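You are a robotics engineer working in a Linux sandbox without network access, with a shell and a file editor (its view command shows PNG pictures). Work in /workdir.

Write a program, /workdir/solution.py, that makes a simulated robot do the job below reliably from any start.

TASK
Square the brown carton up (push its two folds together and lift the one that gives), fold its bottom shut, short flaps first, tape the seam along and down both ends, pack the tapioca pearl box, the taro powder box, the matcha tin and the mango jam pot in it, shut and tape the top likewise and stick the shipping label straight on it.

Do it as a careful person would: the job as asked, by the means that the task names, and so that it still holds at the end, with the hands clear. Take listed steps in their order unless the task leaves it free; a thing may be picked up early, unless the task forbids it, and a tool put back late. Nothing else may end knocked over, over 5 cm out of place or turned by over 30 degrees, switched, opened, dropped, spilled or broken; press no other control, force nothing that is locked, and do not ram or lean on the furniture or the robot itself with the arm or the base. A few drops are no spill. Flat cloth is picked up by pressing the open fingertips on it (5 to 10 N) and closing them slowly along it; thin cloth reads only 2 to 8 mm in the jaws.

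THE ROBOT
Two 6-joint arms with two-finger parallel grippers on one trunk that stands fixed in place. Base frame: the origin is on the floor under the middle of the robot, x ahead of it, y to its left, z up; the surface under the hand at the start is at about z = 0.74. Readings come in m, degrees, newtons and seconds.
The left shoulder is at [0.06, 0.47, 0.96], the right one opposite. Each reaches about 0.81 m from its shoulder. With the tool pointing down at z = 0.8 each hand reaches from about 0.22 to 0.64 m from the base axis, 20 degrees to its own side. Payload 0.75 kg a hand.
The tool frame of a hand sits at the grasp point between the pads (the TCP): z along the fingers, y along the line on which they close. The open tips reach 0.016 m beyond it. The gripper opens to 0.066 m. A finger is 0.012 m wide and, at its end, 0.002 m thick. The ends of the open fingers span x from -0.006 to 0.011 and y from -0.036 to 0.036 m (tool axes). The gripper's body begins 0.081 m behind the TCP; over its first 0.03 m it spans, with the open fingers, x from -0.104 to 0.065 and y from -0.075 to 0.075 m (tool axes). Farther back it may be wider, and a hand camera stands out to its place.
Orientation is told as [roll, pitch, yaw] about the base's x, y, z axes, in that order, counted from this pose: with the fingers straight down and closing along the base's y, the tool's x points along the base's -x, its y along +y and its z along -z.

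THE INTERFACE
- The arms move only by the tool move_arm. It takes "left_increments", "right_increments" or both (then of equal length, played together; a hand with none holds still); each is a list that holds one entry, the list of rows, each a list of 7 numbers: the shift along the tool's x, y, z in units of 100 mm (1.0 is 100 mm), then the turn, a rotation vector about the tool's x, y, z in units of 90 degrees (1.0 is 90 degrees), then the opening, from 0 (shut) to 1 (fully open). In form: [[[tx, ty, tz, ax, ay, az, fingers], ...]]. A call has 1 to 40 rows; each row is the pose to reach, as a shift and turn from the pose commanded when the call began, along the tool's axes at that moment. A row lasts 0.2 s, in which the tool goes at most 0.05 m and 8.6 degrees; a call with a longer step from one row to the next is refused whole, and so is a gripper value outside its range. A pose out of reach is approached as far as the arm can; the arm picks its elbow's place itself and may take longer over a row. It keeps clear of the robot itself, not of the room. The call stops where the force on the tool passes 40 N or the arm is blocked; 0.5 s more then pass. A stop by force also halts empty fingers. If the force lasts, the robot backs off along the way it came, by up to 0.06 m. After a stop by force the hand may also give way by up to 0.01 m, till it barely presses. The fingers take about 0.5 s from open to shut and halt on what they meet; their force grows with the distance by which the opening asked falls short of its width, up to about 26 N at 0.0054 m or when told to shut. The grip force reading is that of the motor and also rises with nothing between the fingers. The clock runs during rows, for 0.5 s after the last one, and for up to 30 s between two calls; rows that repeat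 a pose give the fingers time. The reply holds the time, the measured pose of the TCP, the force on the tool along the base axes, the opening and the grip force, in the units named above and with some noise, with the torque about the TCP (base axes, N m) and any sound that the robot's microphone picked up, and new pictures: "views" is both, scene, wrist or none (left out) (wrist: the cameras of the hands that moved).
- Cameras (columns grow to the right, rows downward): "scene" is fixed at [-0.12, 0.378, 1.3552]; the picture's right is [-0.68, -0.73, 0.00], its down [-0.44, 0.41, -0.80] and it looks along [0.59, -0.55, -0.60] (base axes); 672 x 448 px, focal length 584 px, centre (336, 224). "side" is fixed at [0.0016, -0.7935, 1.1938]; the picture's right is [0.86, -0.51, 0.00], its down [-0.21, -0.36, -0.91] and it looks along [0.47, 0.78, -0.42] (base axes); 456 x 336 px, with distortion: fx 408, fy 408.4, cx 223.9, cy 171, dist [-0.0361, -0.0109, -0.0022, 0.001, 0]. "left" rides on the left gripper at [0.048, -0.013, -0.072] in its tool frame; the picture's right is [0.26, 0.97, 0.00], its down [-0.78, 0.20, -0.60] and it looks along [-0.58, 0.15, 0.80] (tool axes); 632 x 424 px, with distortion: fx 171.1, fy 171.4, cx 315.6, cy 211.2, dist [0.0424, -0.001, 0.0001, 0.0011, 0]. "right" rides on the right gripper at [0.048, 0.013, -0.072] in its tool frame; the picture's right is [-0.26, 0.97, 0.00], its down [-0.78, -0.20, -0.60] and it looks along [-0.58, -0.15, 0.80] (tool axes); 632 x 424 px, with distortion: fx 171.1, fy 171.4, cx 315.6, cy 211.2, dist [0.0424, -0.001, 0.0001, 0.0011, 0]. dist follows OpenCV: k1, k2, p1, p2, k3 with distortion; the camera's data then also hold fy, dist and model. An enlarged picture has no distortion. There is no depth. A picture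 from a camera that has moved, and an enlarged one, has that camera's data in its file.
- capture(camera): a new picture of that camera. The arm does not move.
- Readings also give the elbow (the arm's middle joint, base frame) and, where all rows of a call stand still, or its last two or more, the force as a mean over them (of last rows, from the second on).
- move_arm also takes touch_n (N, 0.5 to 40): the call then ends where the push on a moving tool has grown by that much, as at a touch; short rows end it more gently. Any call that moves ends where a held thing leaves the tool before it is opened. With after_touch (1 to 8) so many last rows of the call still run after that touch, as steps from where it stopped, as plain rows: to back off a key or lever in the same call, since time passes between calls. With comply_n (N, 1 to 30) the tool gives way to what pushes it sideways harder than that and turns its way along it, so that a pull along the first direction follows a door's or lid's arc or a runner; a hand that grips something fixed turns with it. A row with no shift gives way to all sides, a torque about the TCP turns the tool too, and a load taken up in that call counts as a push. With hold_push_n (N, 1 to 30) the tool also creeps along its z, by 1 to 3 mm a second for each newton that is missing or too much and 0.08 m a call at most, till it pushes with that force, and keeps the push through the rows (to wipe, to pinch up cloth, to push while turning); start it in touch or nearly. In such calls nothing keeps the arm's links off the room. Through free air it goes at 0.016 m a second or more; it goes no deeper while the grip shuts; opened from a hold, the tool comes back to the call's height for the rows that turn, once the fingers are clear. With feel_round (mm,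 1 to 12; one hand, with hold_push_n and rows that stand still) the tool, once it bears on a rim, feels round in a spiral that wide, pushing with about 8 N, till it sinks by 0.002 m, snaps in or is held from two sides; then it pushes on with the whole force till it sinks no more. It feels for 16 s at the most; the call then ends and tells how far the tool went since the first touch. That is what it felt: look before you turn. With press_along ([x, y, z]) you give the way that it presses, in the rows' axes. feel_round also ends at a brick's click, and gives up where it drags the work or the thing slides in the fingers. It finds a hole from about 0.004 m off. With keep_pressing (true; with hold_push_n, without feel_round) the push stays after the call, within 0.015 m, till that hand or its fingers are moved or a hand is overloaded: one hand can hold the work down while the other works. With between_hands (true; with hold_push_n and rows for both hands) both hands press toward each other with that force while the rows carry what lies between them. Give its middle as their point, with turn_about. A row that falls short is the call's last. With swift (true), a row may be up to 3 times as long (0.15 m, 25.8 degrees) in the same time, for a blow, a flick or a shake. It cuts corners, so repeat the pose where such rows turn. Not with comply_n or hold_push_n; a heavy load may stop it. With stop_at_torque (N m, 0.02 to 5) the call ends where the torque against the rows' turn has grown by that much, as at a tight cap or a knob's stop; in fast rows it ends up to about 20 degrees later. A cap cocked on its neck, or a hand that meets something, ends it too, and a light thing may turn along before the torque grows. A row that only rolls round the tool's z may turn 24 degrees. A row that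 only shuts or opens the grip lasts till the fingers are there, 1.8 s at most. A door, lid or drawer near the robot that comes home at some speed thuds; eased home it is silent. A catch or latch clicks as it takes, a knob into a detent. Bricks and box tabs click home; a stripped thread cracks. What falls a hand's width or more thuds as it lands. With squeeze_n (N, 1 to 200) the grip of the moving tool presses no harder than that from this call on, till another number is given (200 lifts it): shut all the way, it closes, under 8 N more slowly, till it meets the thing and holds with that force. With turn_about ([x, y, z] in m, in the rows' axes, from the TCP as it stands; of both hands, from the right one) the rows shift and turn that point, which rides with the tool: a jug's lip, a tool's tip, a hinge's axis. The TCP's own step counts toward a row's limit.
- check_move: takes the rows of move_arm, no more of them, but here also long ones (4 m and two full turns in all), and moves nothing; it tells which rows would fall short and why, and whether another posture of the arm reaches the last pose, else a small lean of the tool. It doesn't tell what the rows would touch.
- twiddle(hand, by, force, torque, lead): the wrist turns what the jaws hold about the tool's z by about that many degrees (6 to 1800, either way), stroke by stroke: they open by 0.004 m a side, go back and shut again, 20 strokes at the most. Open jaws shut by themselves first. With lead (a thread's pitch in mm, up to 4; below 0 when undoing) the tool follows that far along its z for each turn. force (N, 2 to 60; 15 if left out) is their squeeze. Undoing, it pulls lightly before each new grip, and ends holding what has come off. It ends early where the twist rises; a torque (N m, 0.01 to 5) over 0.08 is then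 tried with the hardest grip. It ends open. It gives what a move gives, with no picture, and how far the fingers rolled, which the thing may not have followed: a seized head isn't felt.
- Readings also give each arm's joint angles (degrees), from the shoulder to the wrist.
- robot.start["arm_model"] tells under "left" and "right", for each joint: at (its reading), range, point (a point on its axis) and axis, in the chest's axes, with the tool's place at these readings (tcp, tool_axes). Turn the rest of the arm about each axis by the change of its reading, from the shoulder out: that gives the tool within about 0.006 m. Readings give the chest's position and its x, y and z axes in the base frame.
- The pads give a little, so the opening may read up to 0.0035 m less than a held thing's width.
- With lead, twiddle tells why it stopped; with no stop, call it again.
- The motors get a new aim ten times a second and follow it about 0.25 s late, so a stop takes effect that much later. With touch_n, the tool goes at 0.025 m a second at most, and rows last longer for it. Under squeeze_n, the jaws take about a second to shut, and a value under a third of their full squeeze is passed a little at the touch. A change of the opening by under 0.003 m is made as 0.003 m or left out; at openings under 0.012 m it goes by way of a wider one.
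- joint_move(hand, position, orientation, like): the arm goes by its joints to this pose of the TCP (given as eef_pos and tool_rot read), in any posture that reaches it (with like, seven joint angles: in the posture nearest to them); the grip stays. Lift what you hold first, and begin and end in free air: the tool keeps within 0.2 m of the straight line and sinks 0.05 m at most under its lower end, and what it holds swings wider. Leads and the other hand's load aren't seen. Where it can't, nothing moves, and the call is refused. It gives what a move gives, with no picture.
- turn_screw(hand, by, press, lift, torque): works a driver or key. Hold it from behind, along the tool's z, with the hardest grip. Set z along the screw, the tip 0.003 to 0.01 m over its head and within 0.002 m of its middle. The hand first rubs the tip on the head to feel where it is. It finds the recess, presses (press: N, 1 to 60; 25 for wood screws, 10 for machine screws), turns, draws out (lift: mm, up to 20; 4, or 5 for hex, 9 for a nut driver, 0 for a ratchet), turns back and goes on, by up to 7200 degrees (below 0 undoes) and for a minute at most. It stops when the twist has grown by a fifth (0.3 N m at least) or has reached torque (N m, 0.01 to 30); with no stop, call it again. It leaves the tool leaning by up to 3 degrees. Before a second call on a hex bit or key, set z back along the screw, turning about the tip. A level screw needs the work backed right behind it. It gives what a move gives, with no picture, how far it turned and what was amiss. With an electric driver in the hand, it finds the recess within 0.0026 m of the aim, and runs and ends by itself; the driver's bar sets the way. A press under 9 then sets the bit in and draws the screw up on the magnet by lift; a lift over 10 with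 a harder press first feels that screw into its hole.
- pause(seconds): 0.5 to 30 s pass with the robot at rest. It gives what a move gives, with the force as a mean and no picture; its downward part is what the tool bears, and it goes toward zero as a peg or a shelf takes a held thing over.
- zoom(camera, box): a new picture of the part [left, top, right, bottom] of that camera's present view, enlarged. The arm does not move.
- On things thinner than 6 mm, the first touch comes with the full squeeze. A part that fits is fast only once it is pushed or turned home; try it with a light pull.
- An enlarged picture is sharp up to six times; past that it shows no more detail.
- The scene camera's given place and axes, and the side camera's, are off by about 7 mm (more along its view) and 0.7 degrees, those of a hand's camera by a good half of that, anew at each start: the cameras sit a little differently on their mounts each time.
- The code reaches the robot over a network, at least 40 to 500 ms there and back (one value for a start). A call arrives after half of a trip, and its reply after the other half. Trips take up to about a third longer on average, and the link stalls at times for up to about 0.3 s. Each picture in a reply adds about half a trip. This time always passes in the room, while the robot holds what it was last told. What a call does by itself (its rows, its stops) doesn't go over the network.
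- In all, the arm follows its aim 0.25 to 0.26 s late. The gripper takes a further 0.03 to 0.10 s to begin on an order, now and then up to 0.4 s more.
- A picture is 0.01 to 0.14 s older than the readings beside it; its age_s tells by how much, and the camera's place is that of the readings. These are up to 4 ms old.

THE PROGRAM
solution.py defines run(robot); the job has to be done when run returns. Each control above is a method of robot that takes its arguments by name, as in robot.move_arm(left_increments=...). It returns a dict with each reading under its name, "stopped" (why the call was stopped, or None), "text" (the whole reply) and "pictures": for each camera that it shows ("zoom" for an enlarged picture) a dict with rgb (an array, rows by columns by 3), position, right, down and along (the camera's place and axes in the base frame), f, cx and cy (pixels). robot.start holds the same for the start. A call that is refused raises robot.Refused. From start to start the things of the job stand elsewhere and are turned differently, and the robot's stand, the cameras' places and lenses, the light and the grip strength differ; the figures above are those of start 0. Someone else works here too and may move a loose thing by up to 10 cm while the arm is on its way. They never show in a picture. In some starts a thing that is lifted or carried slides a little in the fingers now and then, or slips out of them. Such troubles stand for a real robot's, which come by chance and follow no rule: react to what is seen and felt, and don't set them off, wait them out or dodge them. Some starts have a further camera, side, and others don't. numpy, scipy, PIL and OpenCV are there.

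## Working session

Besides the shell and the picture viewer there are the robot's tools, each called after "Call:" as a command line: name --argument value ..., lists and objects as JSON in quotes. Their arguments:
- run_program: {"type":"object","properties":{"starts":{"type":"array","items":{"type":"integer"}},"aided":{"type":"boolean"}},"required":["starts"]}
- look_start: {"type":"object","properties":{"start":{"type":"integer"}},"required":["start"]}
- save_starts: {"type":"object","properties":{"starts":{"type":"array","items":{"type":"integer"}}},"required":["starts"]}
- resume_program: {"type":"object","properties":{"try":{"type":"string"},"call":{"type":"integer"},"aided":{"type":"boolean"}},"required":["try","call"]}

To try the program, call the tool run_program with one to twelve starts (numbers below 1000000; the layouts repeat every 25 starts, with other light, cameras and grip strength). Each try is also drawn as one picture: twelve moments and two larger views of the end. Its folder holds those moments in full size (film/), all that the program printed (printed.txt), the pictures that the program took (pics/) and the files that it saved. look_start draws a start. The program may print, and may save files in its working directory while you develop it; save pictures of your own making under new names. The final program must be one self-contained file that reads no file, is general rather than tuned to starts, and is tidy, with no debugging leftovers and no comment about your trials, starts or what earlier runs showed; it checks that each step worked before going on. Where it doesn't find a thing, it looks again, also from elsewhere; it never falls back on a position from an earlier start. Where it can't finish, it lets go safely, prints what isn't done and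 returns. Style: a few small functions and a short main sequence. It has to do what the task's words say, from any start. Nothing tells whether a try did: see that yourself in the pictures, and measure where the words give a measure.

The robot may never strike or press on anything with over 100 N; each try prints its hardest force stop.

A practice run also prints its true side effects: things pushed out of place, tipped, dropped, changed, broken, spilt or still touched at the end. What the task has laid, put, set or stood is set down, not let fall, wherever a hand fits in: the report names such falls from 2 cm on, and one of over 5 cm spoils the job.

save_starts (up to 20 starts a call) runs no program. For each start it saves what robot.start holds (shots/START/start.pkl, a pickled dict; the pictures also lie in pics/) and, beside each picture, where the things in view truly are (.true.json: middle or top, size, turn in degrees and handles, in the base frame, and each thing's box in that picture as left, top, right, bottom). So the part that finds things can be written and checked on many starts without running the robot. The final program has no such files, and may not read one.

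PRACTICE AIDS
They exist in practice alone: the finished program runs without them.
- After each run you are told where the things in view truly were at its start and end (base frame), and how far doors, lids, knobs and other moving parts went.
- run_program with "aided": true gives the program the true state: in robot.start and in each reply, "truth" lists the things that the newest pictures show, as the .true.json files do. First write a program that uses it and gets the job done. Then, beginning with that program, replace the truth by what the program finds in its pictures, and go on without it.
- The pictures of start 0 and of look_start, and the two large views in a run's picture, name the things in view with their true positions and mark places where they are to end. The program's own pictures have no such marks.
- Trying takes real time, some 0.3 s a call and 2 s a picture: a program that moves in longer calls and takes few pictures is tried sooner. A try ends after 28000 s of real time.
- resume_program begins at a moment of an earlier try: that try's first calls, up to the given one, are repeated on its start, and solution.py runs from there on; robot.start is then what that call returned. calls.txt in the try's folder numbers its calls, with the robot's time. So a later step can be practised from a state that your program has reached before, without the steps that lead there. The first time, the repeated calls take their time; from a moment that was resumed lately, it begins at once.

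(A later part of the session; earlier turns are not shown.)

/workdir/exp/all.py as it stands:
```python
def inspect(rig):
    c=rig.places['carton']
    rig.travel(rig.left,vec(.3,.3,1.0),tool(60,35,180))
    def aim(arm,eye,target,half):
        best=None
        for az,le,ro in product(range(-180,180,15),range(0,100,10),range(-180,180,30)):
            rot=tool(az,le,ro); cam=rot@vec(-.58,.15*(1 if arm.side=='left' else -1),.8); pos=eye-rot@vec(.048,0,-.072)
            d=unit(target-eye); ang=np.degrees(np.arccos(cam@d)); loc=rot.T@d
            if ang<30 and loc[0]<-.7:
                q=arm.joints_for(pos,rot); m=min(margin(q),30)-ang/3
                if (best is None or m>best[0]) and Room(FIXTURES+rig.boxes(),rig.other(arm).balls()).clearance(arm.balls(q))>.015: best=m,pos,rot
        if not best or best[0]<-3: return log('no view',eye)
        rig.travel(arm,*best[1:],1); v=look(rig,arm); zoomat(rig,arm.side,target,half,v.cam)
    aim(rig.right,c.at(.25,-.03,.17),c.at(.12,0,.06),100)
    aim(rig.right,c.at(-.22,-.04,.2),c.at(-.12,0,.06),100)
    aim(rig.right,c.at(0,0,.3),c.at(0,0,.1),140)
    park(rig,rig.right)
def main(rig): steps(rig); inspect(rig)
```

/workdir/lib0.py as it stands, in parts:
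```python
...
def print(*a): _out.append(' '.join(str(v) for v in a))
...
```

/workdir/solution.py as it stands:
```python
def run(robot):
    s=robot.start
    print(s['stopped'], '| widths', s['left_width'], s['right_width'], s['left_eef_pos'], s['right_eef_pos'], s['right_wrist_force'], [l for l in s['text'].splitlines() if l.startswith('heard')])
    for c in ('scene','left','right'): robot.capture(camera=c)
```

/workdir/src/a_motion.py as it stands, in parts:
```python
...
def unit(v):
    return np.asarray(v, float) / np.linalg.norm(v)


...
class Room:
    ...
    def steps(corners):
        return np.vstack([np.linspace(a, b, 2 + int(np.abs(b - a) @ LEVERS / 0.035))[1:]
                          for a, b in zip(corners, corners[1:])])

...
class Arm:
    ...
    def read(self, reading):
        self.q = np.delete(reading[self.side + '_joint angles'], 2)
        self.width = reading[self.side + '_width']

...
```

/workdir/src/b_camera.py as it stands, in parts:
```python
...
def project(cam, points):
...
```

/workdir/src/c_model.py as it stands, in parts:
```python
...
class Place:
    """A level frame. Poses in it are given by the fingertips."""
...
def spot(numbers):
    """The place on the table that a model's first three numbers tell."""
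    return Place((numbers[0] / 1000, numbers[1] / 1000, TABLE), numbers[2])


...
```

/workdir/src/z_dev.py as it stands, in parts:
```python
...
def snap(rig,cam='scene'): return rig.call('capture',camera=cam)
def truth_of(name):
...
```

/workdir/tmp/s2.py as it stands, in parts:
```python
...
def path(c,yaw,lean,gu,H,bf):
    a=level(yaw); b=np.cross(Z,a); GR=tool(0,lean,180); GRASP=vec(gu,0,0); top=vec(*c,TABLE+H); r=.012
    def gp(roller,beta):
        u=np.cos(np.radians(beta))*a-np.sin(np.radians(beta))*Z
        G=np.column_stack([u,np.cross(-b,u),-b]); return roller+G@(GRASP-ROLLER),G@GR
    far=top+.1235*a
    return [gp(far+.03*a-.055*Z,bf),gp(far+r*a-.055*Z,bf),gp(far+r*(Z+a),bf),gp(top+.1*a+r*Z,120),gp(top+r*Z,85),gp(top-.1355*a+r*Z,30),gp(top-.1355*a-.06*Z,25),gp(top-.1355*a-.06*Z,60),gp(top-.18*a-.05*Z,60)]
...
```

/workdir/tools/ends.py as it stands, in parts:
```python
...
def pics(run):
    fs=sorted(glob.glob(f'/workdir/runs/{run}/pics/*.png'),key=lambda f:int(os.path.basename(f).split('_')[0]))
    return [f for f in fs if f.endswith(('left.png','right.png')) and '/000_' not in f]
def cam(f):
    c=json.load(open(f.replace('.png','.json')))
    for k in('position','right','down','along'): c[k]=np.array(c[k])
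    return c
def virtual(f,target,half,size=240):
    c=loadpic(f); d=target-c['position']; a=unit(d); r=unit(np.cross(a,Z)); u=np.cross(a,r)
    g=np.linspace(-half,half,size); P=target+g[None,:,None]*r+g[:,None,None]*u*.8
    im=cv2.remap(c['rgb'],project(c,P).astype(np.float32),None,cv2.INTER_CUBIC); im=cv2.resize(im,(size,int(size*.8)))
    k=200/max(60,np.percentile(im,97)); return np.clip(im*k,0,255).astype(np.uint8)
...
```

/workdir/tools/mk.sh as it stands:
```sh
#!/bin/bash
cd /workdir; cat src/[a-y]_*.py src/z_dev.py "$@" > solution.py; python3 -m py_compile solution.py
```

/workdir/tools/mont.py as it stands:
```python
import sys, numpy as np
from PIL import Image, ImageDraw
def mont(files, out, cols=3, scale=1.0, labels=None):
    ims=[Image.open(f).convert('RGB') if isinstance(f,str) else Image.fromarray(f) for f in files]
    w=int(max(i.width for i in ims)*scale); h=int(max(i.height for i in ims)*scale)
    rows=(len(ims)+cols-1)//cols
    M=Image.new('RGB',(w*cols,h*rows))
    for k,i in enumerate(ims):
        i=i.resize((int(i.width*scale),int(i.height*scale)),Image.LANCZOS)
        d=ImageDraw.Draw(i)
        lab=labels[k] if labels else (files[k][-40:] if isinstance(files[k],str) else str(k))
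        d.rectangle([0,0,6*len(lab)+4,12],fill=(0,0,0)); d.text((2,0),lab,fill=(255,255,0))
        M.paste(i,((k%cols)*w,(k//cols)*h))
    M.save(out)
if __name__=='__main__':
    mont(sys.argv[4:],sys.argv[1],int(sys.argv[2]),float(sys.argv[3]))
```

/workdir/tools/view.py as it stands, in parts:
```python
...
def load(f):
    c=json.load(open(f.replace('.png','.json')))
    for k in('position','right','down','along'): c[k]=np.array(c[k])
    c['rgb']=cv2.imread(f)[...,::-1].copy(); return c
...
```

```bash
cd /workdir && ls runs/138_start616/pics | tr '\n' ' '; python3 - <<'E'
import glob,os,json
fs=sorted(glob.glob('runs/134_start616/pics/*_right.png'),key=lambda f:int(os.path.basename(f).split('_')[0]))
for f in fs:
    c=json.load(open(f.replace('.png','.json')))
    if c['position'][2]>1.0 and abs(c['position'][0]-.53)<.1 and abs(c['position'][1]+.3)<.1: print(f,[round(v,2) for v in c['position']])
E
```

```text
311_scene.json 311_scene.png 312_left.json 312_left.png 313_right.json 313_right.png runs/134_start616/pics/288_right.png [0.47, -0.35, 1.17]
runs/134_start616/pics/683_right.png [0.46, -0.36, 1.09]
```

```bash
cd /workdir && ls runs/134_start616/pics/2[6-9]*_right.png | tr '\n' ' '; python3 tools/mont.py tmp/gr.png 2 0.8 runs/134_start616/pics/288_right.png runs/138_start616/pics/313_right.png
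```

```text
runs/134_start616/pics/270_right.png runs/134_start616/pics/273_right.png runs/134_start616/pics/276_right.png runs/134_start616/pics/279_right.png runs/134_start616/pics/284_right.png runs/134_start616/pics/288_right.png 
```

View /workdir/tmp/gr.png

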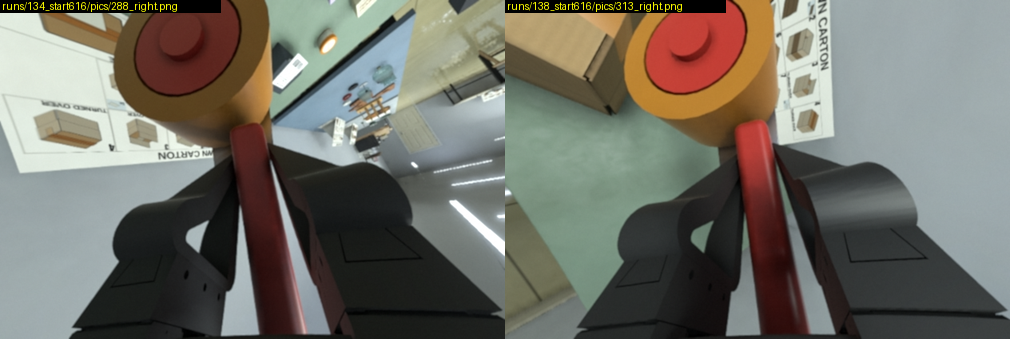

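```bash
cd /workdir && python3 - <<'E'
s=open('exp/all.py').read().replace("def main(rig): steps(rig); inspect(rig)","""def main(rig):
    snap(rig)
    for a in rig.arms: a.lost=True
    c=spot(truth_of('carton')); rig.places['carton']=c
    rig.things['carton']=[box(c.at(0,0,.06),c.axes,(.26,.19,.12))]
    rig.things['rest']=[box((.5,0,TABLE),np.eye(3),(1,1.6,.13))]
    inspect(rig)""")
open('exp/insp2.py','w').write(s)
E
tools/mk.sh exp/insp2.py
```

```text
(no output)
```

Call:
resume_program --try "134_start602" --call 636 --aided true

```text
start 602: the program ran to its end; ended at 1478 s after 13 calls; force stops 0; side effects: none; picture: runs/139_start602/film.png
truly, at the start (base frame, m): brown carton middle [0.365, -0.142, 0.742], turned -70.0 degrees; tapioca pearl box middle [0.346, 0.15, 0.76], turned 42.0 degrees; brown carton inside top [0.323, -0.158, 0.828], turned -70.0 degrees; taro powder box middle [0.224, 0.114, 0.758], turned -103.0 degrees; matcha tin middle [0.457, 0.06, 0.76], turned -95.0 degrees; mango jam pot middle [0.294, 0.315, 0.76], turned 16.0 degrees; shipping label middle [0.582, 0.11, 0.815], turned -108.0 degrees; brown carton left wall middle [0.353, -0.109, 0.749], turned to 2.0 degrees (shut 90.0, open 0.0); brown carton front bottom flap middle [0.277, -0.175, 0.742], turned to 0.0 degrees (shut 90.0, open 0.0); brown carton back wall middle [0.424, -0.301, 0.752], turned to 178.0 degrees (shut 90.0, open 0.0); brown carton left bottom flap middle [0.268, -0.141, 0.749], turned to 0.0 degrees (shut 90.0, open 0.0); brown carton back bottom flap middle [0.336, -0.334, 0.752], turned to 0.0 degrees (shut 90.0, open 0.0); brown carton front top flap middle [0.453, -0.109, 0.742], turned to 0.0 degrees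 (shut 90.0, open 0.0); brown carton left top flap middle [0.437, -0.078, 0.749], turned to 0.0 degrees (shut 90.0, open 0.0); brown carton back top flap middle [0.512, -0.269, 0.752], turned to 0.0 degrees (shut 90.0, open 0.0); brown carton right bottom flap middle [0.352, -0.366, 0.745], turned to -0.0 degrees (shut 90.0, open 0.0)
truly, at the end (base frame, m): brown carton middle [0.381, -0.098, 0.792], turned -36.0 degrees; tapioca pearl box middle [0.403, -0.167, 0.767], turned -43.0 degrees; brown carton inside top [0.33, -0.168, 0.748], turned -36.0 degrees; taro powder box middle [0.309, -0.106, 0.765], turned -35.0 degrees; matcha tin middle [0.348, -0.231, 0.768], turned -162.0 degrees; mango jam pot middle [0.26, -0.163, 0.768], turned -143.0 degrees; shipping label middle [0.355, -0.138, 0.845], turned -127.0 degrees; brown carton right top flap middle [0.393, -0.214, 0.839], turned to 90.0 degrees (shut 90.0, open 0.0); brown carton back top flap middle [0.304, -0.203, 0.843], turned to 90.0 degrees (shut 90.0, open 0.0); brown carton right wall middle [0.428, -0.24, 0.792], turned to 90.1 degrees (shut 90.0, open 0.0); brown carton back wall middle [0.278, -0.238, 0.792], turned to 89.9 degrees (shut 90.0, open 0.0); red tape gun middle [0.452, -0.547, 0.769], turned 1.0 degrees; brown carton front top flap middle [0.356, -0.133, 0.843], turned to 90.3 degrees (shut 90.0, open 0.0); brown carton left top flap middle [0.266, -0.122, 0.839], turned to 90.0 degrees (shut 90.0, open 0.0); brown carton back bottom flap middle [0.304, -0.203, 0.742], turned to 90.0 degrees (shut 90.0, open 0.0); label feeder middle [0.605, 0.102, 0.777], turned -109.0 degrees
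truly, parts that move: brown carton left wall turns from 90 (shut) to 0 (open) degrees: 2 at the start, 2 to 135 on the way, 90.1 at the end; brown carton front bottom flap turns from 90 (shut) to 0 (open) degrees: 0 at the start, -7.6 to 90.5 on the way, 90 at the end; brown carton back wall turns from 90 (shut) to 0 (open) degrees: 178 at the start, 45 to 178 on the way, 89.9 at the end; brown carton left bottom flap turns from 90 (shut) to 0 (open) degrees: 0 at the start, -0.3 to 139.7 on the way, 89.7 at the end; brown carton back bottom flap turns from 90 (shut) to 0 (open) degrees: 0 at the start, -4.7 to 90.5 on the way, 90 at the end; brown carton front top flap turns from 90 (shut) to 0 (open) degrees: 0 at the start, -5.5 to 90.3 on the way, 90.3 at the end; brown carton left top flap turns from 90 (shut) to 0 (open) degrees: 0 at the start, 0 to 125.5 on the way, 90 at the end; brown carton back top flap turns from 90 (shut) to 0 (open) degrees: 0 at the start, -2.5 to 90.3 on the way, 90 at the end
```

```bash
cd /workdir && cat runs/139_start602/out.txt; ls runs/139_start602/pics/*.png
```

```text
no view [ 0.128 -0.071  0.94 ]
runs/139_start602/pics/696_right.png
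runs/139_start602/pics/697_scene.png
runs/139_start602/pics/703_right.png
runs/139_start602/pics/704_zoom.png
runs/139_start602/pics/707_right.png
runs/139_start602/pics/708_zoom.png
```

```bash
cd /workdir && python3 tools/mont.py tmp/i602.png 2 0.7 runs/139_start602/pics/704_zoom.png runs/139_start602/pics/708_zoom.png
```

```text
(no output)
```

View /workdir/tmp/i602.png

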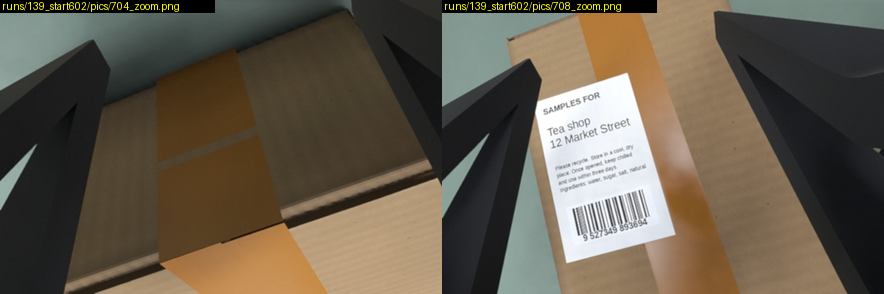

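Call:
resume_program --try "134_start613" --call 635 --aided true

```text
start 613: the program ran to its end; ended at 1567 s after 13 calls; force stops 0; side effects: none; picture: runs/140_start613/film.png
truly, at the start (base frame, m): brown carton middle [0.467, -0.066, 0.742], turned -79.0 degrees; tapioca pearl box middle [0.327, 0.265, 0.76], turned 156.0 degrees; brown carton inside top [0.423, -0.074, 0.828], turned -79.0 degrees; taro powder box middle [0.317, 0.115, 0.758], turned -103.0 degrees; matcha tin middle [0.434, 0.184, 0.76], turned -80.0 degrees; mango jam pot middle [0.532, 0.28, 0.76], turned 70.0 degrees; shipping label middle [0.54, 0.155, 0.815], turned -103.0 degrees; brown carton left bottom flap middle [0.372, -0.048, 0.749], turned to 0.0 degrees (shut 90.0, open 0.0); brown carton front bottom flap middle [0.375, -0.084, 0.742], turned to 0.0 degrees (shut 90.0, open 0.0); brown carton left wall middle [0.461, -0.032, 0.749], turned to 2.0 degrees (shut 90.0, open 0.0); brown carton back bottom flap middle [0.407, -0.25, 0.752], turned to 0.0 degrees (shut 90.0, open 0.0); brown carton back wall middle [0.499, -0.233, 0.752], turned to 178.0 degrees (shut 90.0, open 0.0); brown carton right bottom flap middle [0.417, -0.284, 0.745], turned to -0.0 degrees (shut 90.0, open 0.0); label feeder middle [0.565, 0.149, 0.777], turned -103.0 degrees; brown carton left top flap middle [0.549, -0.015, 0.749], turned to 0.0 degrees (shut 90.0, open 0.0); brown carton front top flap middle [0.559, -0.048, 0.742], turned to 0.0 degrees (shut 90.0, open 0.0)
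truly, at the end (base frame, m): brown carton middle [0.406, -0.083, 0.792], turned -43.0 degrees; tapioca pearl box middle [0.421, -0.153, 0.767], turned -51.0 degrees; brown carton inside top [0.348, -0.146, 0.748], turned -43.0 degrees; taro powder box middle [0.338, -0.08, 0.765], turned -43.0 degrees; matcha tin middle [0.359, -0.207, 0.768], turned -168.0 degrees; mango jam pot middle [0.28, -0.134, 0.768], turned -170.0 degrees; shipping label middle [0.377, -0.113, 0.845], turned -133.0 degrees; brown carton right top flap middle [0.405, -0.199, 0.839], turned to 90.0 degrees (shut 90.0, open 0.0); red tape gun middle [0.422, -0.513, 0.769], turned -12.0 degrees; brown carton back top flap middle [0.317, -0.178, 0.843], turned to 90.1 degrees (shut 90.0, open 0.0); brown carton right wall middle [0.437, -0.229, 0.792], turned to 90.2 degrees (shut 90.0, open 0.0); brown carton back wall middle [0.288, -0.21, 0.792], turned to 89.8 degrees (shut 90.0, open 0.0); brown carton front top flap middle [0.377, -0.114, 0.843], turned to 90.3 degrees (shut 90.0, open 0.0); label feeder middle [0.565, 0.149, 0.777], turned -103.0 degrees; brown carton left top flap middle [0.289, -0.093, 0.839], turned to 90.0 degrees (shut 90.0, open 0.0); brown carton back bottom flap middle [0.317, -0.178, 0.742], turned to 90.0 degrees (shut 90.0, open 0.0)
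truly, parts that move: brown carton left bottom flap turns from 90 (shut) to 0 (open) degrees: 0 at the start, -0.4 to 140.7 on the way, 89.7 at the end; brown carton front bottom flap turns from 90 (shut) to 0 (open) degrees: 0 at the start, -6.8 to 90.5 on the way, 90 at the end; brown carton left wall turns from 90 (shut) to 0 (open) degrees: 2 at the start, 2 to 135 on the way, 90.2 at the end; brown carton back bottom flap turns from 90 (shut) to 0 (open) degrees: 0 at the start, -4.4 to 90.5 on the way, 90 at the end; brown carton back wall turns from 90 (shut) to 0 (open) degrees: 178 at the start, 45 to 178 on the way, 89.8 at the end; brown carton right bottom flap turns from 90 (shut) to 0 (open) degrees: -0 at the start, -0 to 139 on the way, 89.7 at the end; brown carton left top flap turns from 90 (shut) to 0 (open) degrees: 0 at the start, -0.3 to 125.5 on the way, 90 at the end; brown carton front top flap turns from 90 (shut) to 0 (open) degrees: 0 at the start, -5.4 to 90.3 on the way, 90.3 at the end
```

Call:
resume_program --try "134_start605" --call 649 --aided true

```text
start 605: the program ran to its end; ended at 1495 s after 17 calls; force stops 0; side effects: none; picture: runs/141_start605/film.png
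truly, at the start (base frame, m): brown carton middle [0.414, -0.086, 0.742], turned -77.0 degrees; tapioca pearl box middle [0.298, 0.167, 0.76], turned -92.0 degrees; brown carton inside top [0.371, -0.096, 0.828], turned -77.0 degrees; taro powder box middle [0.329, 0.341, 0.758], turned 78.0 degrees; matcha tin middle [0.393, 0.105, 0.76], turned 157.0 degrees; mango jam pot middle [0.486, 0.375, 0.76], turned 149.0 degrees; shipping label middle [0.547, 0.207, 0.815], turned -83.0 degrees; label feeder middle [0.573, 0.21, 0.777], turned -83.0 degrees; brown carton left bottom flap middle [0.318, -0.072, 0.749], turned to 0.0 degrees (shut 90.0, open 0.0); brown carton front bottom flap middle [0.323, -0.107, 0.742], turned to 0.0 degrees (shut 90.0, open 0.0); brown carton left wall middle [0.406, -0.052, 0.749], turned to 2.0 degrees (shut 90.0, open 0.0); brown carton left top flap middle [0.494, -0.031, 0.749], turned to 0.0 degrees (shut 90.0, open 0.0); brown carton front top flap middle [0.505, -0.065, 0.742], turned to 0.0 degrees (shut 90.0, open 0.0); brown carton back bottom flap middle [0.361, -0.272, 0.752], turned to 0.0 degrees (shut 90.0, open 0.0); brown carton back wall middle [0.452, -0.251, 0.752], turned to 178.0 degrees (shut 90.0, open 0.0); brown carton back top flap middle [0.544, -0.23, 0.752], turned to 0.0 degrees (shut 90.0, open 0.0)
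truly, at the end (base frame, m): brown carton middle [0.413, -0.081, 0.792], turned -45.0 degrees; tapioca pearl box middle [0.426, -0.152, 0.767], turned 127.0 degrees; brown carton inside top [0.352, -0.143, 0.748], turned -45.0 degrees; taro powder box middle [0.342, -0.073, 0.765], turned -41.0 degrees; matcha tin middle [0.361, -0.207, 0.768], turned 65.0 degrees; mango jam pot middle [0.281, -0.126, 0.768], turned -124.0 degrees; shipping label middle [0.379, -0.111, 0.846], turned -136.0 degrees; red tape gun middle [0.443, -0.492, 0.769], turned 26.0 degrees; brown carton right top flap middle [0.407, -0.197, 0.839], turned to 90.0 degrees (shut 90.0, open 0.0); brown carton back top flap middle [0.319, -0.172, 0.843], turned to 90.1 degrees (shut 90.0, open 0.0); brown carton right wall middle [0.437, -0.228, 0.792], turned to 90.7 degrees (shut 90.0, open 0.0); brown carton back wall middle [0.289, -0.203, 0.792], turned to 89.3 degrees (shut 90.0, open 0.0); label feeder middle [0.572, 0.21, 0.777], turned -83.0 degrees; brown carton front top flap middle [0.382, -0.112, 0.843], turned to 90.3 degrees (shut 90.0, open 0.0); brown carton back bottom flap middle [0.319, -0.172, 0.742], turned to 90.0 degrees (shut 90.0, open 0.0); brown carton left top flap middle [0.294, -0.087, 0.839], turned to 90.0 degrees (shut 90.0, open 0.0)
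truly, parts that move: brown carton left bottom flap turns from 90 (shut) to 0 (open) degrees: 0 at the start, 0 to 141.6 on the way, 89.7 at the end; brown carton front bottom flap turns from 90 (shut) to 0 (open) degrees: 0 at the start, -8.2 to 90.4 on the way, 90 at the end; brown carton left wall turns from 90 (shut) to 0 (open) degrees: 2 at the start, 2 to 135 on the way, 90.7 at the end; brown carton left top flap turns from 90 (shut) to 0 (open) degrees: 0 at the start, -1 to 125.5 on the way, 90 at the end; brown carton front top flap turns from 90 (shut) to 0 (open) degrees: 0 at the start, -4.7 to 90.3 on the way, 90.3 at the end; brown carton back bottom flap turns from 90 (shut) to 0 (open) degrees: 0 at the start, -4.5 to 90.4 on the way, 90 at the end; brown carton back wall turns from 90 (shut) to 0 (open) degrees: 178 at the start, 45 to 178 on the way, 89.3 at the end; brown carton back top flap turns from 90 (shut) to 0 (open) degrees: 0 at the start, -2.3 to 90.3 on the way, 90.1 at the end
```

Call:
resume_program --try "134_start623" --call 713 --aided true

```text
start 623: the program ran to its end; ended at 1537 s after 1 calls; force stops 4, the hardest at 54 N; side effects: none; picture: runs/142_start623/film.png
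truly, at the start (base frame, m): brown carton middle [0.417, -0.135, 0.742], turned -77.0 degrees; tapioca pearl box middle [0.376, 0.078, 0.76], turned -114.0 degrees; brown carton inside top [0.374, -0.145, 0.828], turned -77.0 degrees; taro powder box middle [0.374, 0.218, 0.758], turned 95.0 degrees; matcha tin middle [0.482, 0.099, 0.76], turned -141.0 degrees; mango jam pot middle [0.487, 0.215, 0.76], turned -33.0 degrees; shipping label middle [0.619, 0.131, 0.815], turned -66.0 degrees; brown carton left bottom flap middle [0.321, -0.121, 0.749], turned to 0.0 degrees (shut 90.0, open 0.0); brown carton left wall middle [0.409, -0.101, 0.749], turned to 2.0 degrees (shut 90.0, open 0.0); brown carton front bottom flap middle [0.326, -0.156, 0.742], turned to 0.0 degrees (shut 90.0, open 0.0); brown carton left top flap middle [0.496, -0.08, 0.749], turned to 0.0 degrees (shut 90.0, open 0.0); brown carton front top flap middle [0.508, -0.113, 0.742], turned to 0.0 degrees (shut 90.0, open 0.0); brown carton back bottom flap middle [0.365, -0.322, 0.752], turned to 0.0 degrees (shut 90.0, open 0.0); brown carton back wall middle [0.456, -0.3, 0.752], turned to 178.0 degrees (shut 90.0, open 0.0); brown carton right bottom flap middle [0.377, -0.355, 0.745], turned to -0.0 degrees (shut 90.0, open 0.0); brown carton back top flap middle [0.548, -0.278, 0.752], turned to 0.0 degrees (shut 90.0, open 0.0)
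truly, at the end (base frame, m): brown carton middle [0.388, -0.093, 0.792], turned -37.0 degrees; shipping label middle [0.36, -0.131, 0.845], turned -129.0 degrees; red tape gun middle [0.32, -0.53, 0.769], turned 121.0 degrees; label feeder middle [0.643, 0.142, 0.777], turned -66.0 degrees; brown carton left top flap middle [0.273, -0.114, 0.839], turned to 90.0 degrees (shut 90.0, open 0.0); brown carton front top flap middle [0.362, -0.127, 0.843], turned to 90.3 degrees (shut 90.0, open 0.0); brown carton left wall middle [0.239, -0.088, 0.792], turned to 89.8 degrees (shut 90.0, open 0.0)
truly, parts that move: brown carton left bottom flap turns from 90 (shut) to 0 (open) degrees: 0 at the start, 0 to 0 on the way, 0 at the end; brown carton left wall turns from 90 (shut) to 0 (open) degrees: 2 at the start, 2 to 89.8 on the way, 89.8 at the end; brown carton front bottom flap turns from 90 (shut) to 0 (open) degrees: 0 at the start, 0 to 0 on the way, 0 at the end; brown carton left top flap turns from 90 (shut) to 0 (open) degrees: 0 at the start, 0 to 90 on the way, 90 at the end; brown carton front top flap turns from 90 (shut) to 0 (open) degrees: 0 at the start, 0 to 90.3 on the way, 90.3 at the end; brown carton back bottom flap turns from 90 (shut) to 0 (open) degrees: 0 at the start, 0 to 0 on the way, 0 at the end; brown carton back wall turns from 90 (shut) to 0 (open) degrees: 178 at the start, 90.2 to 178 on the way, 90.2 at the end; brown carton right bottom flap turns from 90 (shut) to 0 (open) degrees: -0 at the start, -0 to -0 on the way, -0 at the end
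```

```bash
cd /workdir; python3 tools/mont.py tmp/i613.png 3 0.6 runs/14[012]_*/pics/*zoom.png
```

```text
(no output)
```

View /workdir/tmp/i613.png

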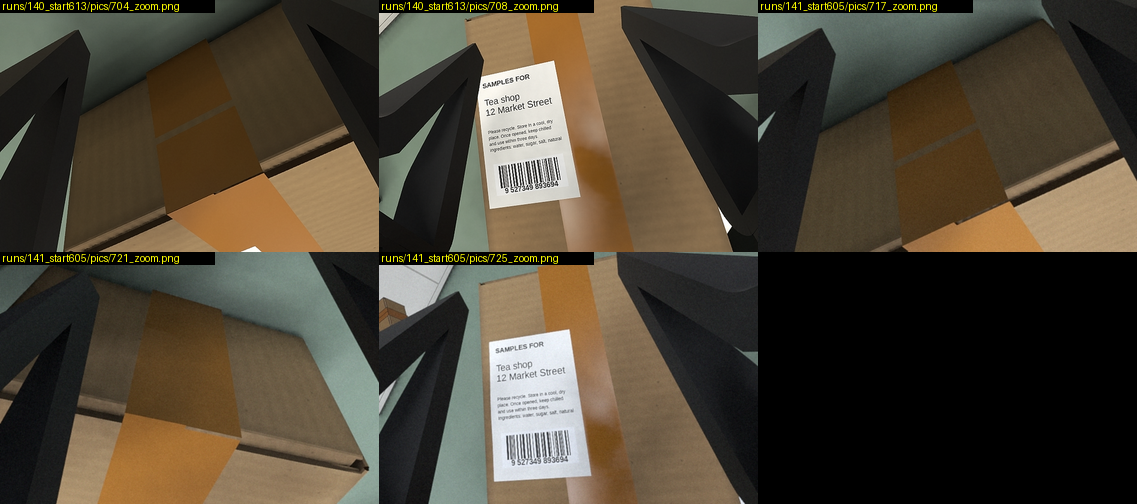

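```bash
cd /workdir && cp old/final_v4.py solution.py && cmp solution.py runs/134_start623/solution.py && echo "tidy v4 restored"; cat runs/142_start623/out.txt | cut -c1-200; python3 - <<'E'
def T(r): return {int(l.split()[0]):float(l.split()[1]) for l in open(f'runs/{r}/calls.txt') if l[0].isdigit()}
a,b=T('134_start623'),T('142_start623')
print(len(a),len(b),min(b),max(b))
print([(k,a[k],b.get(k)) for k in (100,400,580,581,582,588,600,620,640,660,680,700,713)])
E
```

```text
tidy v4 restored
FAIL KeyError('back wall') 
713 714 1 714
[(100, 220.8, 220.8), (400, 873.6, 873.6), (580, 1267.6, 1267.6), (581, 1276.8, 1276.9), (582, 1277.6, 1277.7), (588, 1284.0, 1284.2), (600, 1316.3, 1316.9), (620, 1364.9, 1365.3), (640, 1402.2, 1396.2), (660, 1470.3, 1450.2), (680, 1510.9, 1478.5), (700, 1561.0, 1522.3), (713, 1583.5, 1536.4)]
```

```bash
cd /workdir && python3 - <<'E'
exec(open('tools/ends.py').read().split("ims=[];labs=[]")[0])
fs=pics('134_start623'); c=Place((.336,-.162,TABLE),-38); t=c.at(.12,0,.055); n=c.axes@X
late=fs[-32:]
def facing(f):
    k=cam(f); d=k['position']-t; u,v=project(k,t)
    return unit(d)@n if 20<u<610 and 10<v<414 and -d@k['along']>0 else -1
top=sorted(late,key=facing)[::-1][:4]
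mont([virtual(f,t,.12,300) for f in top],'tmp/far623.png',4,1.0,[os.path.basename(f) for f in top])
print([os.path.basename(f) for f in late])
E
```

```text
['617_right.png', '648_left.png', '651_left.png', '655_left.png', '658_left.png', '661_left.png', '664_left.png', '668_left.png', '671_left.png', '677_right.png', '680_right.png', '683_right.png', '686_right.png', '689_right.png', '692_right.png', '695_right.png', '698_right.png', '701_right.png', '706_right.png', '713_right.png', '716_right.png', '726_right.png', '729_right.png', '736_right.png', '741_left.png', '743_right.png', '745_left.png', '751_left.png', '767_left.png', '769_right.png', '771_left.png', '773_right.png']
```

View /workdir/tmp/far623.png

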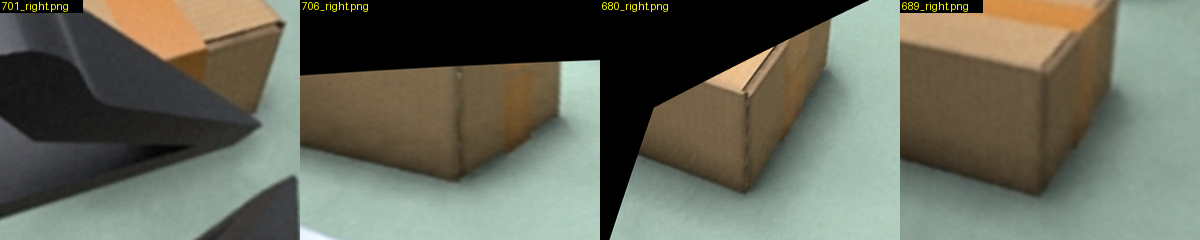

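```bash
cd /workdir && cmp solution.py old/final_v4.py
```

```text
(no output)
```

Call:
run_program --starts '[601,603,606,607,609,610,611,615,617,619,620,621]'

```text
start 601: the program ran to its end; ended at 1732 s after 780 calls; force stops 0; side effects: none; picture: runs/143_start601/film.png
truly, at the start (base frame, m): brown carton middle [0.435, -0.125, 0.742], turned -62.0 degrees; tapioca pearl box middle [0.321, 0.245, 0.76], turned -9.0 degrees; brown carton inside top [0.395, -0.146, 0.828], turned -62.0 degrees; taro powder box middle [0.352, 0.101, 0.758], turned 67.0 degrees; matcha tin middle [0.465, 0.144, 0.76], turned 144.0 degrees; mango jam pot middle [0.601, 0.278, 0.76], turned 63.0 degrees; shipping label middle [0.59, 0.152, 0.815], turned -123.0 degrees; label feeder middle [0.611, 0.138, 0.777], turned -123.0 degrees; brown carton left bottom flap middle [0.339, -0.136, 0.749], turned to 0.0 degrees (shut 90.0, open 0.0); brown carton front bottom flap middle [0.352, -0.169, 0.742], turned to 0.0 degrees (shut 90.0, open 0.0); brown carton left wall middle [0.418, -0.094, 0.749], turned to 2.0 degrees (shut 90.0, open 0.0); brown carton left top flap middle [0.498, -0.051, 0.749], turned to 0.0 degrees (shut 90.0, open 0.0); brown carton front top flap middle [0.517, -0.081, 0.742], turned to 0.0 degrees (shut 90.0, open 0.0); brown carton back bottom flap middle [0.432, -0.319, 0.752], turned to 0.0 degrees (shut 90.0, open 0.0); brown carton back wall middle [0.515, -0.275, 0.752], turned to 178.0 degrees (shut 90.0, open 0.0); brown carton right bottom flap middle [0.452, -0.348, 0.745], turned to -0.0 degrees (shut 90.0, open 0.0)
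truly, at the end (base frame, m): brown carton middle [0.403, -0.078, 0.792], turned -36.0 degrees; tapioca pearl box middle [0.423, -0.147, 0.767], turned 143.0 degrees; brown carton inside top [0.352, -0.148, 0.748], turned -36.0 degrees; taro powder box middle [0.333, -0.085, 0.765], turned 146.0 degrees; matcha tin middle [0.371, -0.211, 0.768], turned 77.0 degrees; mango jam pot middle [0.285, -0.145, 0.768], turned -155.0 degrees; shipping label middle [0.378, -0.116, 0.846], turned -126.0 degrees; brown carton right top flap middle [0.416, -0.195, 0.839], turned to 90.0 degrees (shut 90.0, open 0.0); brown carton back top flap middle [0.327, -0.184, 0.843], turned to 90.0 degrees (shut 90.0, open 0.0); brown carton back wall middle [0.301, -0.219, 0.792], turned to 90.2 degrees (shut 90.0, open 0.0); brown carton right wall middle [0.451, -0.22, 0.792], turned to 89.8 degrees (shut 90.0, open 0.0); red tape gun middle [0.511, -0.507, 0.769], turned 26.0 degrees; brown carton front top flap middle [0.377, -0.113, 0.843], turned to 90.3 degrees (shut 90.0, open 0.0); brown carton right bottom flap middle [0.416, -0.195, 0.745], turned to 89.7 degrees (shut 90.0, open 0.0); label feeder middle [0.611, 0.138, 0.777], turned -123.0 degrees; brown carton left top flap middle [0.288, -0.103, 0.839], turned to 90.0 degrees (shut 90.0, open 0.0)
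truly, parts that move: brown carton left bottom flap turns from 90 (shut) to 0 (open) degrees: 0 at the start, 0 to 140.7 on the way, 89.7 at the end; brown carton front bottom flap turns from 90 (shut) to 0 (open) degrees: 0 at the start, -7.2 to 90.6 on the way, 90 at the end; brown carton left wall turns from 90 (shut) to 0 (open) degrees: 2 at the start, 2 to 135 on the way, 89.8 at the end; brown carton left top flap turns from 90 (shut) to 0 (open) degrees: 0 at the start, 0 to 125.5 on the way, 90 at the end; brown carton front top flap turns from 90 (shut) to 0 (open) degrees: 0 at the start, -6 to 90.3 on the way, 90.3 at the end; brown carton back bottom flap turns from 90 (shut) to 0 (open) degrees: 0 at the start, -4.4 to 90.6 on the way, 90 at the end; brown carton back wall turns from 90 (shut) to 0 (open) degrees: 178 at the start, 45 to 178 on the way, 90.2 at the end; brown carton right bottom flap turns from 90 (shut) to 0 (open) degrees: -0 at the start, -0 to 141.4 on the way, 89.7 at the end
Trying again: the tapioca pearl box is not where it was.
Trying again: the tapioca pearl box is not in the fingers.
The carton is packed, taped and labelled.

start 603: the program ran to its end; ended at 1530 s after 688 calls; force stops 0; side effects: none; picture: runs/143_start603/film.png
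truly, at the start (base frame, m): brown carton middle [0.44, -0.105, 0.742], turned -90.0 degrees; tapioca pearl box middle [0.311, 0.12, 0.76], turned -105.0 degrees; brown carton inside top [0.395, -0.105, 0.828], turned -90.0 degrees; taro powder box middle [0.411, 0.244, 0.758], turned 79.0 degrees; matcha tin middle [0.443, 0.141, 0.76], turned 53.0 degrees; mango jam pot middle [0.523, 0.271, 0.76], turned 62.0 degrees; shipping label middle [0.605, 0.14, 0.815], turned -90.0 degrees; brown carton front bottom flap middle [0.346, -0.105, 0.742], turned to 0.0 degrees (shut 90.0, open 0.0); brown carton left bottom flap middle [0.35, -0.07, 0.749], turned to 0.0 degrees (shut 90.0, open 0.0); brown carton back bottom flap middle [0.346, -0.275, 0.752], turned to 0.0 degrees (shut 90.0, open 0.0); brown carton left wall middle [0.44, -0.07, 0.749], turned to 2.0 degrees (shut 90.0, open 0.0); brown carton back wall middle [0.44, -0.275, 0.752], turned to 178.0 degrees (shut 90.0, open 0.0); brown carton right bottom flap middle [0.35, -0.31, 0.745], turned to -0.0 degrees (shut 90.0, open 0.0); brown carton right wall middle [0.44, -0.31, 0.745], turned to 2.0 degrees (shut 90.0, open 0.0); brown carton left top flap middle [0.53, -0.07, 0.749], turned to 0.0 degrees (shut 90.0, open 0.0); brown carton front top flap middle [0.534, -0.105, 0.742], turned to 0.0 degrees (shut 90.0, open 0.0)
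truly, at the end (base frame, m): brown carton middle [0.397, -0.092, 0.792], turned -42.0 degrees; tapioca pearl box middle [0.411, -0.163, 0.767], turned 137.0 degrees; brown carton inside top [0.339, -0.157, 0.748], turned -42.0 degrees; taro powder box middle [0.328, -0.085, 0.765], turned 144.0 degrees; matcha tin middle [0.354, -0.221, 0.768], turned -19.0 degrees; mango jam pot middle [0.273, -0.145, 0.768], turned -177.0 degrees; shipping label middle [0.366, -0.129, 0.845], turned -133.0 degrees; brown carton right top flap middle [0.398, -0.209, 0.839], turned to 90.0 degrees (shut 90.0, open 0.0); brown carton back top flap middle [0.31, -0.189, 0.843], turned to 90.0 degrees (shut 90.0, open 0.0); red tape gun middle [0.464, -0.517, 0.769], turned 9.0 degrees; brown carton right wall middle [0.43, -0.238, 0.792], turned to 90.1 degrees (shut 90.0, open 0.0); brown carton back wall middle [0.281, -0.221, 0.792], turned to 89.9 degrees (shut 90.0, open 0.0); brown carton front top flap middle [0.368, -0.124, 0.843], turned to 90.3 degrees (shut 90.0, open 0.0); brown carton left top flap middle [0.281, -0.104, 0.839], turned to 90.0 degrees (shut 90.0, open 0.0); brown carton back bottom flap middle [0.31, -0.189, 0.742], turned to 90.0 degrees (shut 90.0, open 0.0); label feeder middle [0.631, 0.14, 0.777], turned -90.0 degrees
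truly, parts that move: brown carton front bottom flap turns from 90 (shut) to 0 (open) degrees: 0 at the start, -7.1 to 90.5 on the way, 90 at the end; brown carton left bottom flap turns from 90 (shut) to 0 (open) degrees: 0 at the start, -0.2 to 141.6 on the way, 89.7 at the end; brown carton back bottom flap turns from 90 (shut) to 0 (open) degrees: 0 at the start, -4.8 to 90.5 on the way, 90 at the end; brown carton left wall turns from 90 (shut) to 0 (open) degrees: 2 at the start, 2 to 135 on the way, 90.1 at the end; brown carton back wall turns from 90 (shut) to 0 (open) degrees: 178 at the start, 45 to 178 on the way, 89.9 at the end; brown carton right bottom flap turns from 90 (shut) to 0 (open) degrees: -0 at the start, -0.2 to 137.7 on the way, 89.7 at the end; brown carton right wall turns from 90 (shut) to 0 (open) degrees: 2 at the start, 2 to 135 on the way, 90.1 at the end; brown carton left top flap turns from 90 (shut) to 0 (open) degrees: 0 at the start, -0.1 to 125.5 on the way, 90 at the end
Trying again: the taro powder box is not where it was.
The carton is packed, taped and labelled.

start 606: the program ran to its end; ended at 1389 s after 645 calls; force stops 0; side effects: none; picture: runs/143_start606/film.png
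truly, at the start (base frame, m): brown carton middle [0.424, -0.096, 0.742], turned -90.0 degrees; tapioca pearl box middle [0.343, 0.208, 0.76], turned 73.0 degrees; brown carton inside top [0.379, -0.096, 0.828], turned -90.0 degrees; taro powder box middle [0.399, 0.312, 0.758], turned -16.0 degrees; matcha tin middle [0.543, 0.244, 0.76], turned 76.0 degrees; mango jam pot middle [0.462, 0.106, 0.76], turned 127.0 degrees; shipping label middle [0.666, 0.119, 0.815], turned -112.0 degrees; brown carton left bottom flap middle [0.334, -0.061, 0.749], turned to 0.0 degrees (shut 90.0, open 0.0); brown carton front bottom flap middle [0.33, -0.096, 0.742], turned to 0.0 degrees (shut 90.0, open 0.0); brown carton left wall middle [0.423, -0.061, 0.749], turned to 2.0 degrees (shut 90.0, open 0.0); brown carton back bottom flap middle [0.33, -0.266, 0.752], turned to 0.0 degrees (shut 90.0, open 0.0); brown carton back wall middle [0.424, -0.266, 0.752], turned to 178.0 degrees (shut 90.0, open 0.0); brown carton right bottom flap middle [0.334, -0.301, 0.745], turned to -0.0 degrees (shut 90.0, open 0.0); brown carton left top flap middle [0.513, -0.06, 0.749], turned to 0.0 degrees (shut 90.0, open 0.0); brown carton right wall middle [0.424, -0.301, 0.745], turned to 2.0 degrees (shut 90.0, open 0.0); brown carton front top flap middle [0.517, -0.095, 0.742], turned to 0.0 degrees (shut 90.0, open 0.0)
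truly, at the end (base frame, m): brown carton middle [0.41, -0.077, 0.792], turned -44.0 degrees; tapioca pearl box middle [0.422, -0.145, 0.767], turned -50.0 degrees; brown carton inside top [0.35, -0.139, 0.748], turned -44.0 degrees; taro powder box middle [0.341, -0.071, 0.765], turned -39.0 degrees; matcha tin middle [0.364, -0.204, 0.768], turned 0.0 degrees; mango jam pot middle [0.286, -0.126, 0.768], turned -114.0 degrees; shipping label middle [0.38, -0.105, 0.845], turned -133.0 degrees; brown carton right top flap middle [0.406, -0.194, 0.839], turned to 90.0 degrees (shut 90.0, open 0.0); red tape gun middle [0.471, -0.469, 0.769], turned 15.0 degrees; brown carton back top flap middle [0.32, -0.171, 0.843], turned to 90.1 degrees (shut 90.0, open 0.0); brown carton right wall middle [0.437, -0.224, 0.792], turned to 89.8 degrees (shut 90.0, open 0.0); brown carton back wall middle [0.29, -0.202, 0.792], turned to 90.2 degrees (shut 90.0, open 0.0); brown carton front top flap middle [0.38, -0.108, 0.843], turned to 90.3 degrees (shut 90.0, open 0.0); brown carton right bottom flap middle [0.406, -0.194, 0.745], turned to 89.7 degrees (shut 90.0, open 0.0); brown carton left top flap middle [0.293, -0.085, 0.839], turned to 90.0 degrees (shut 90.0, open 0.0); brown carton back bottom flap middle [0.32, -0.171, 0.742], turned to 90.0 degrees (shut 90.0, open 0.0)
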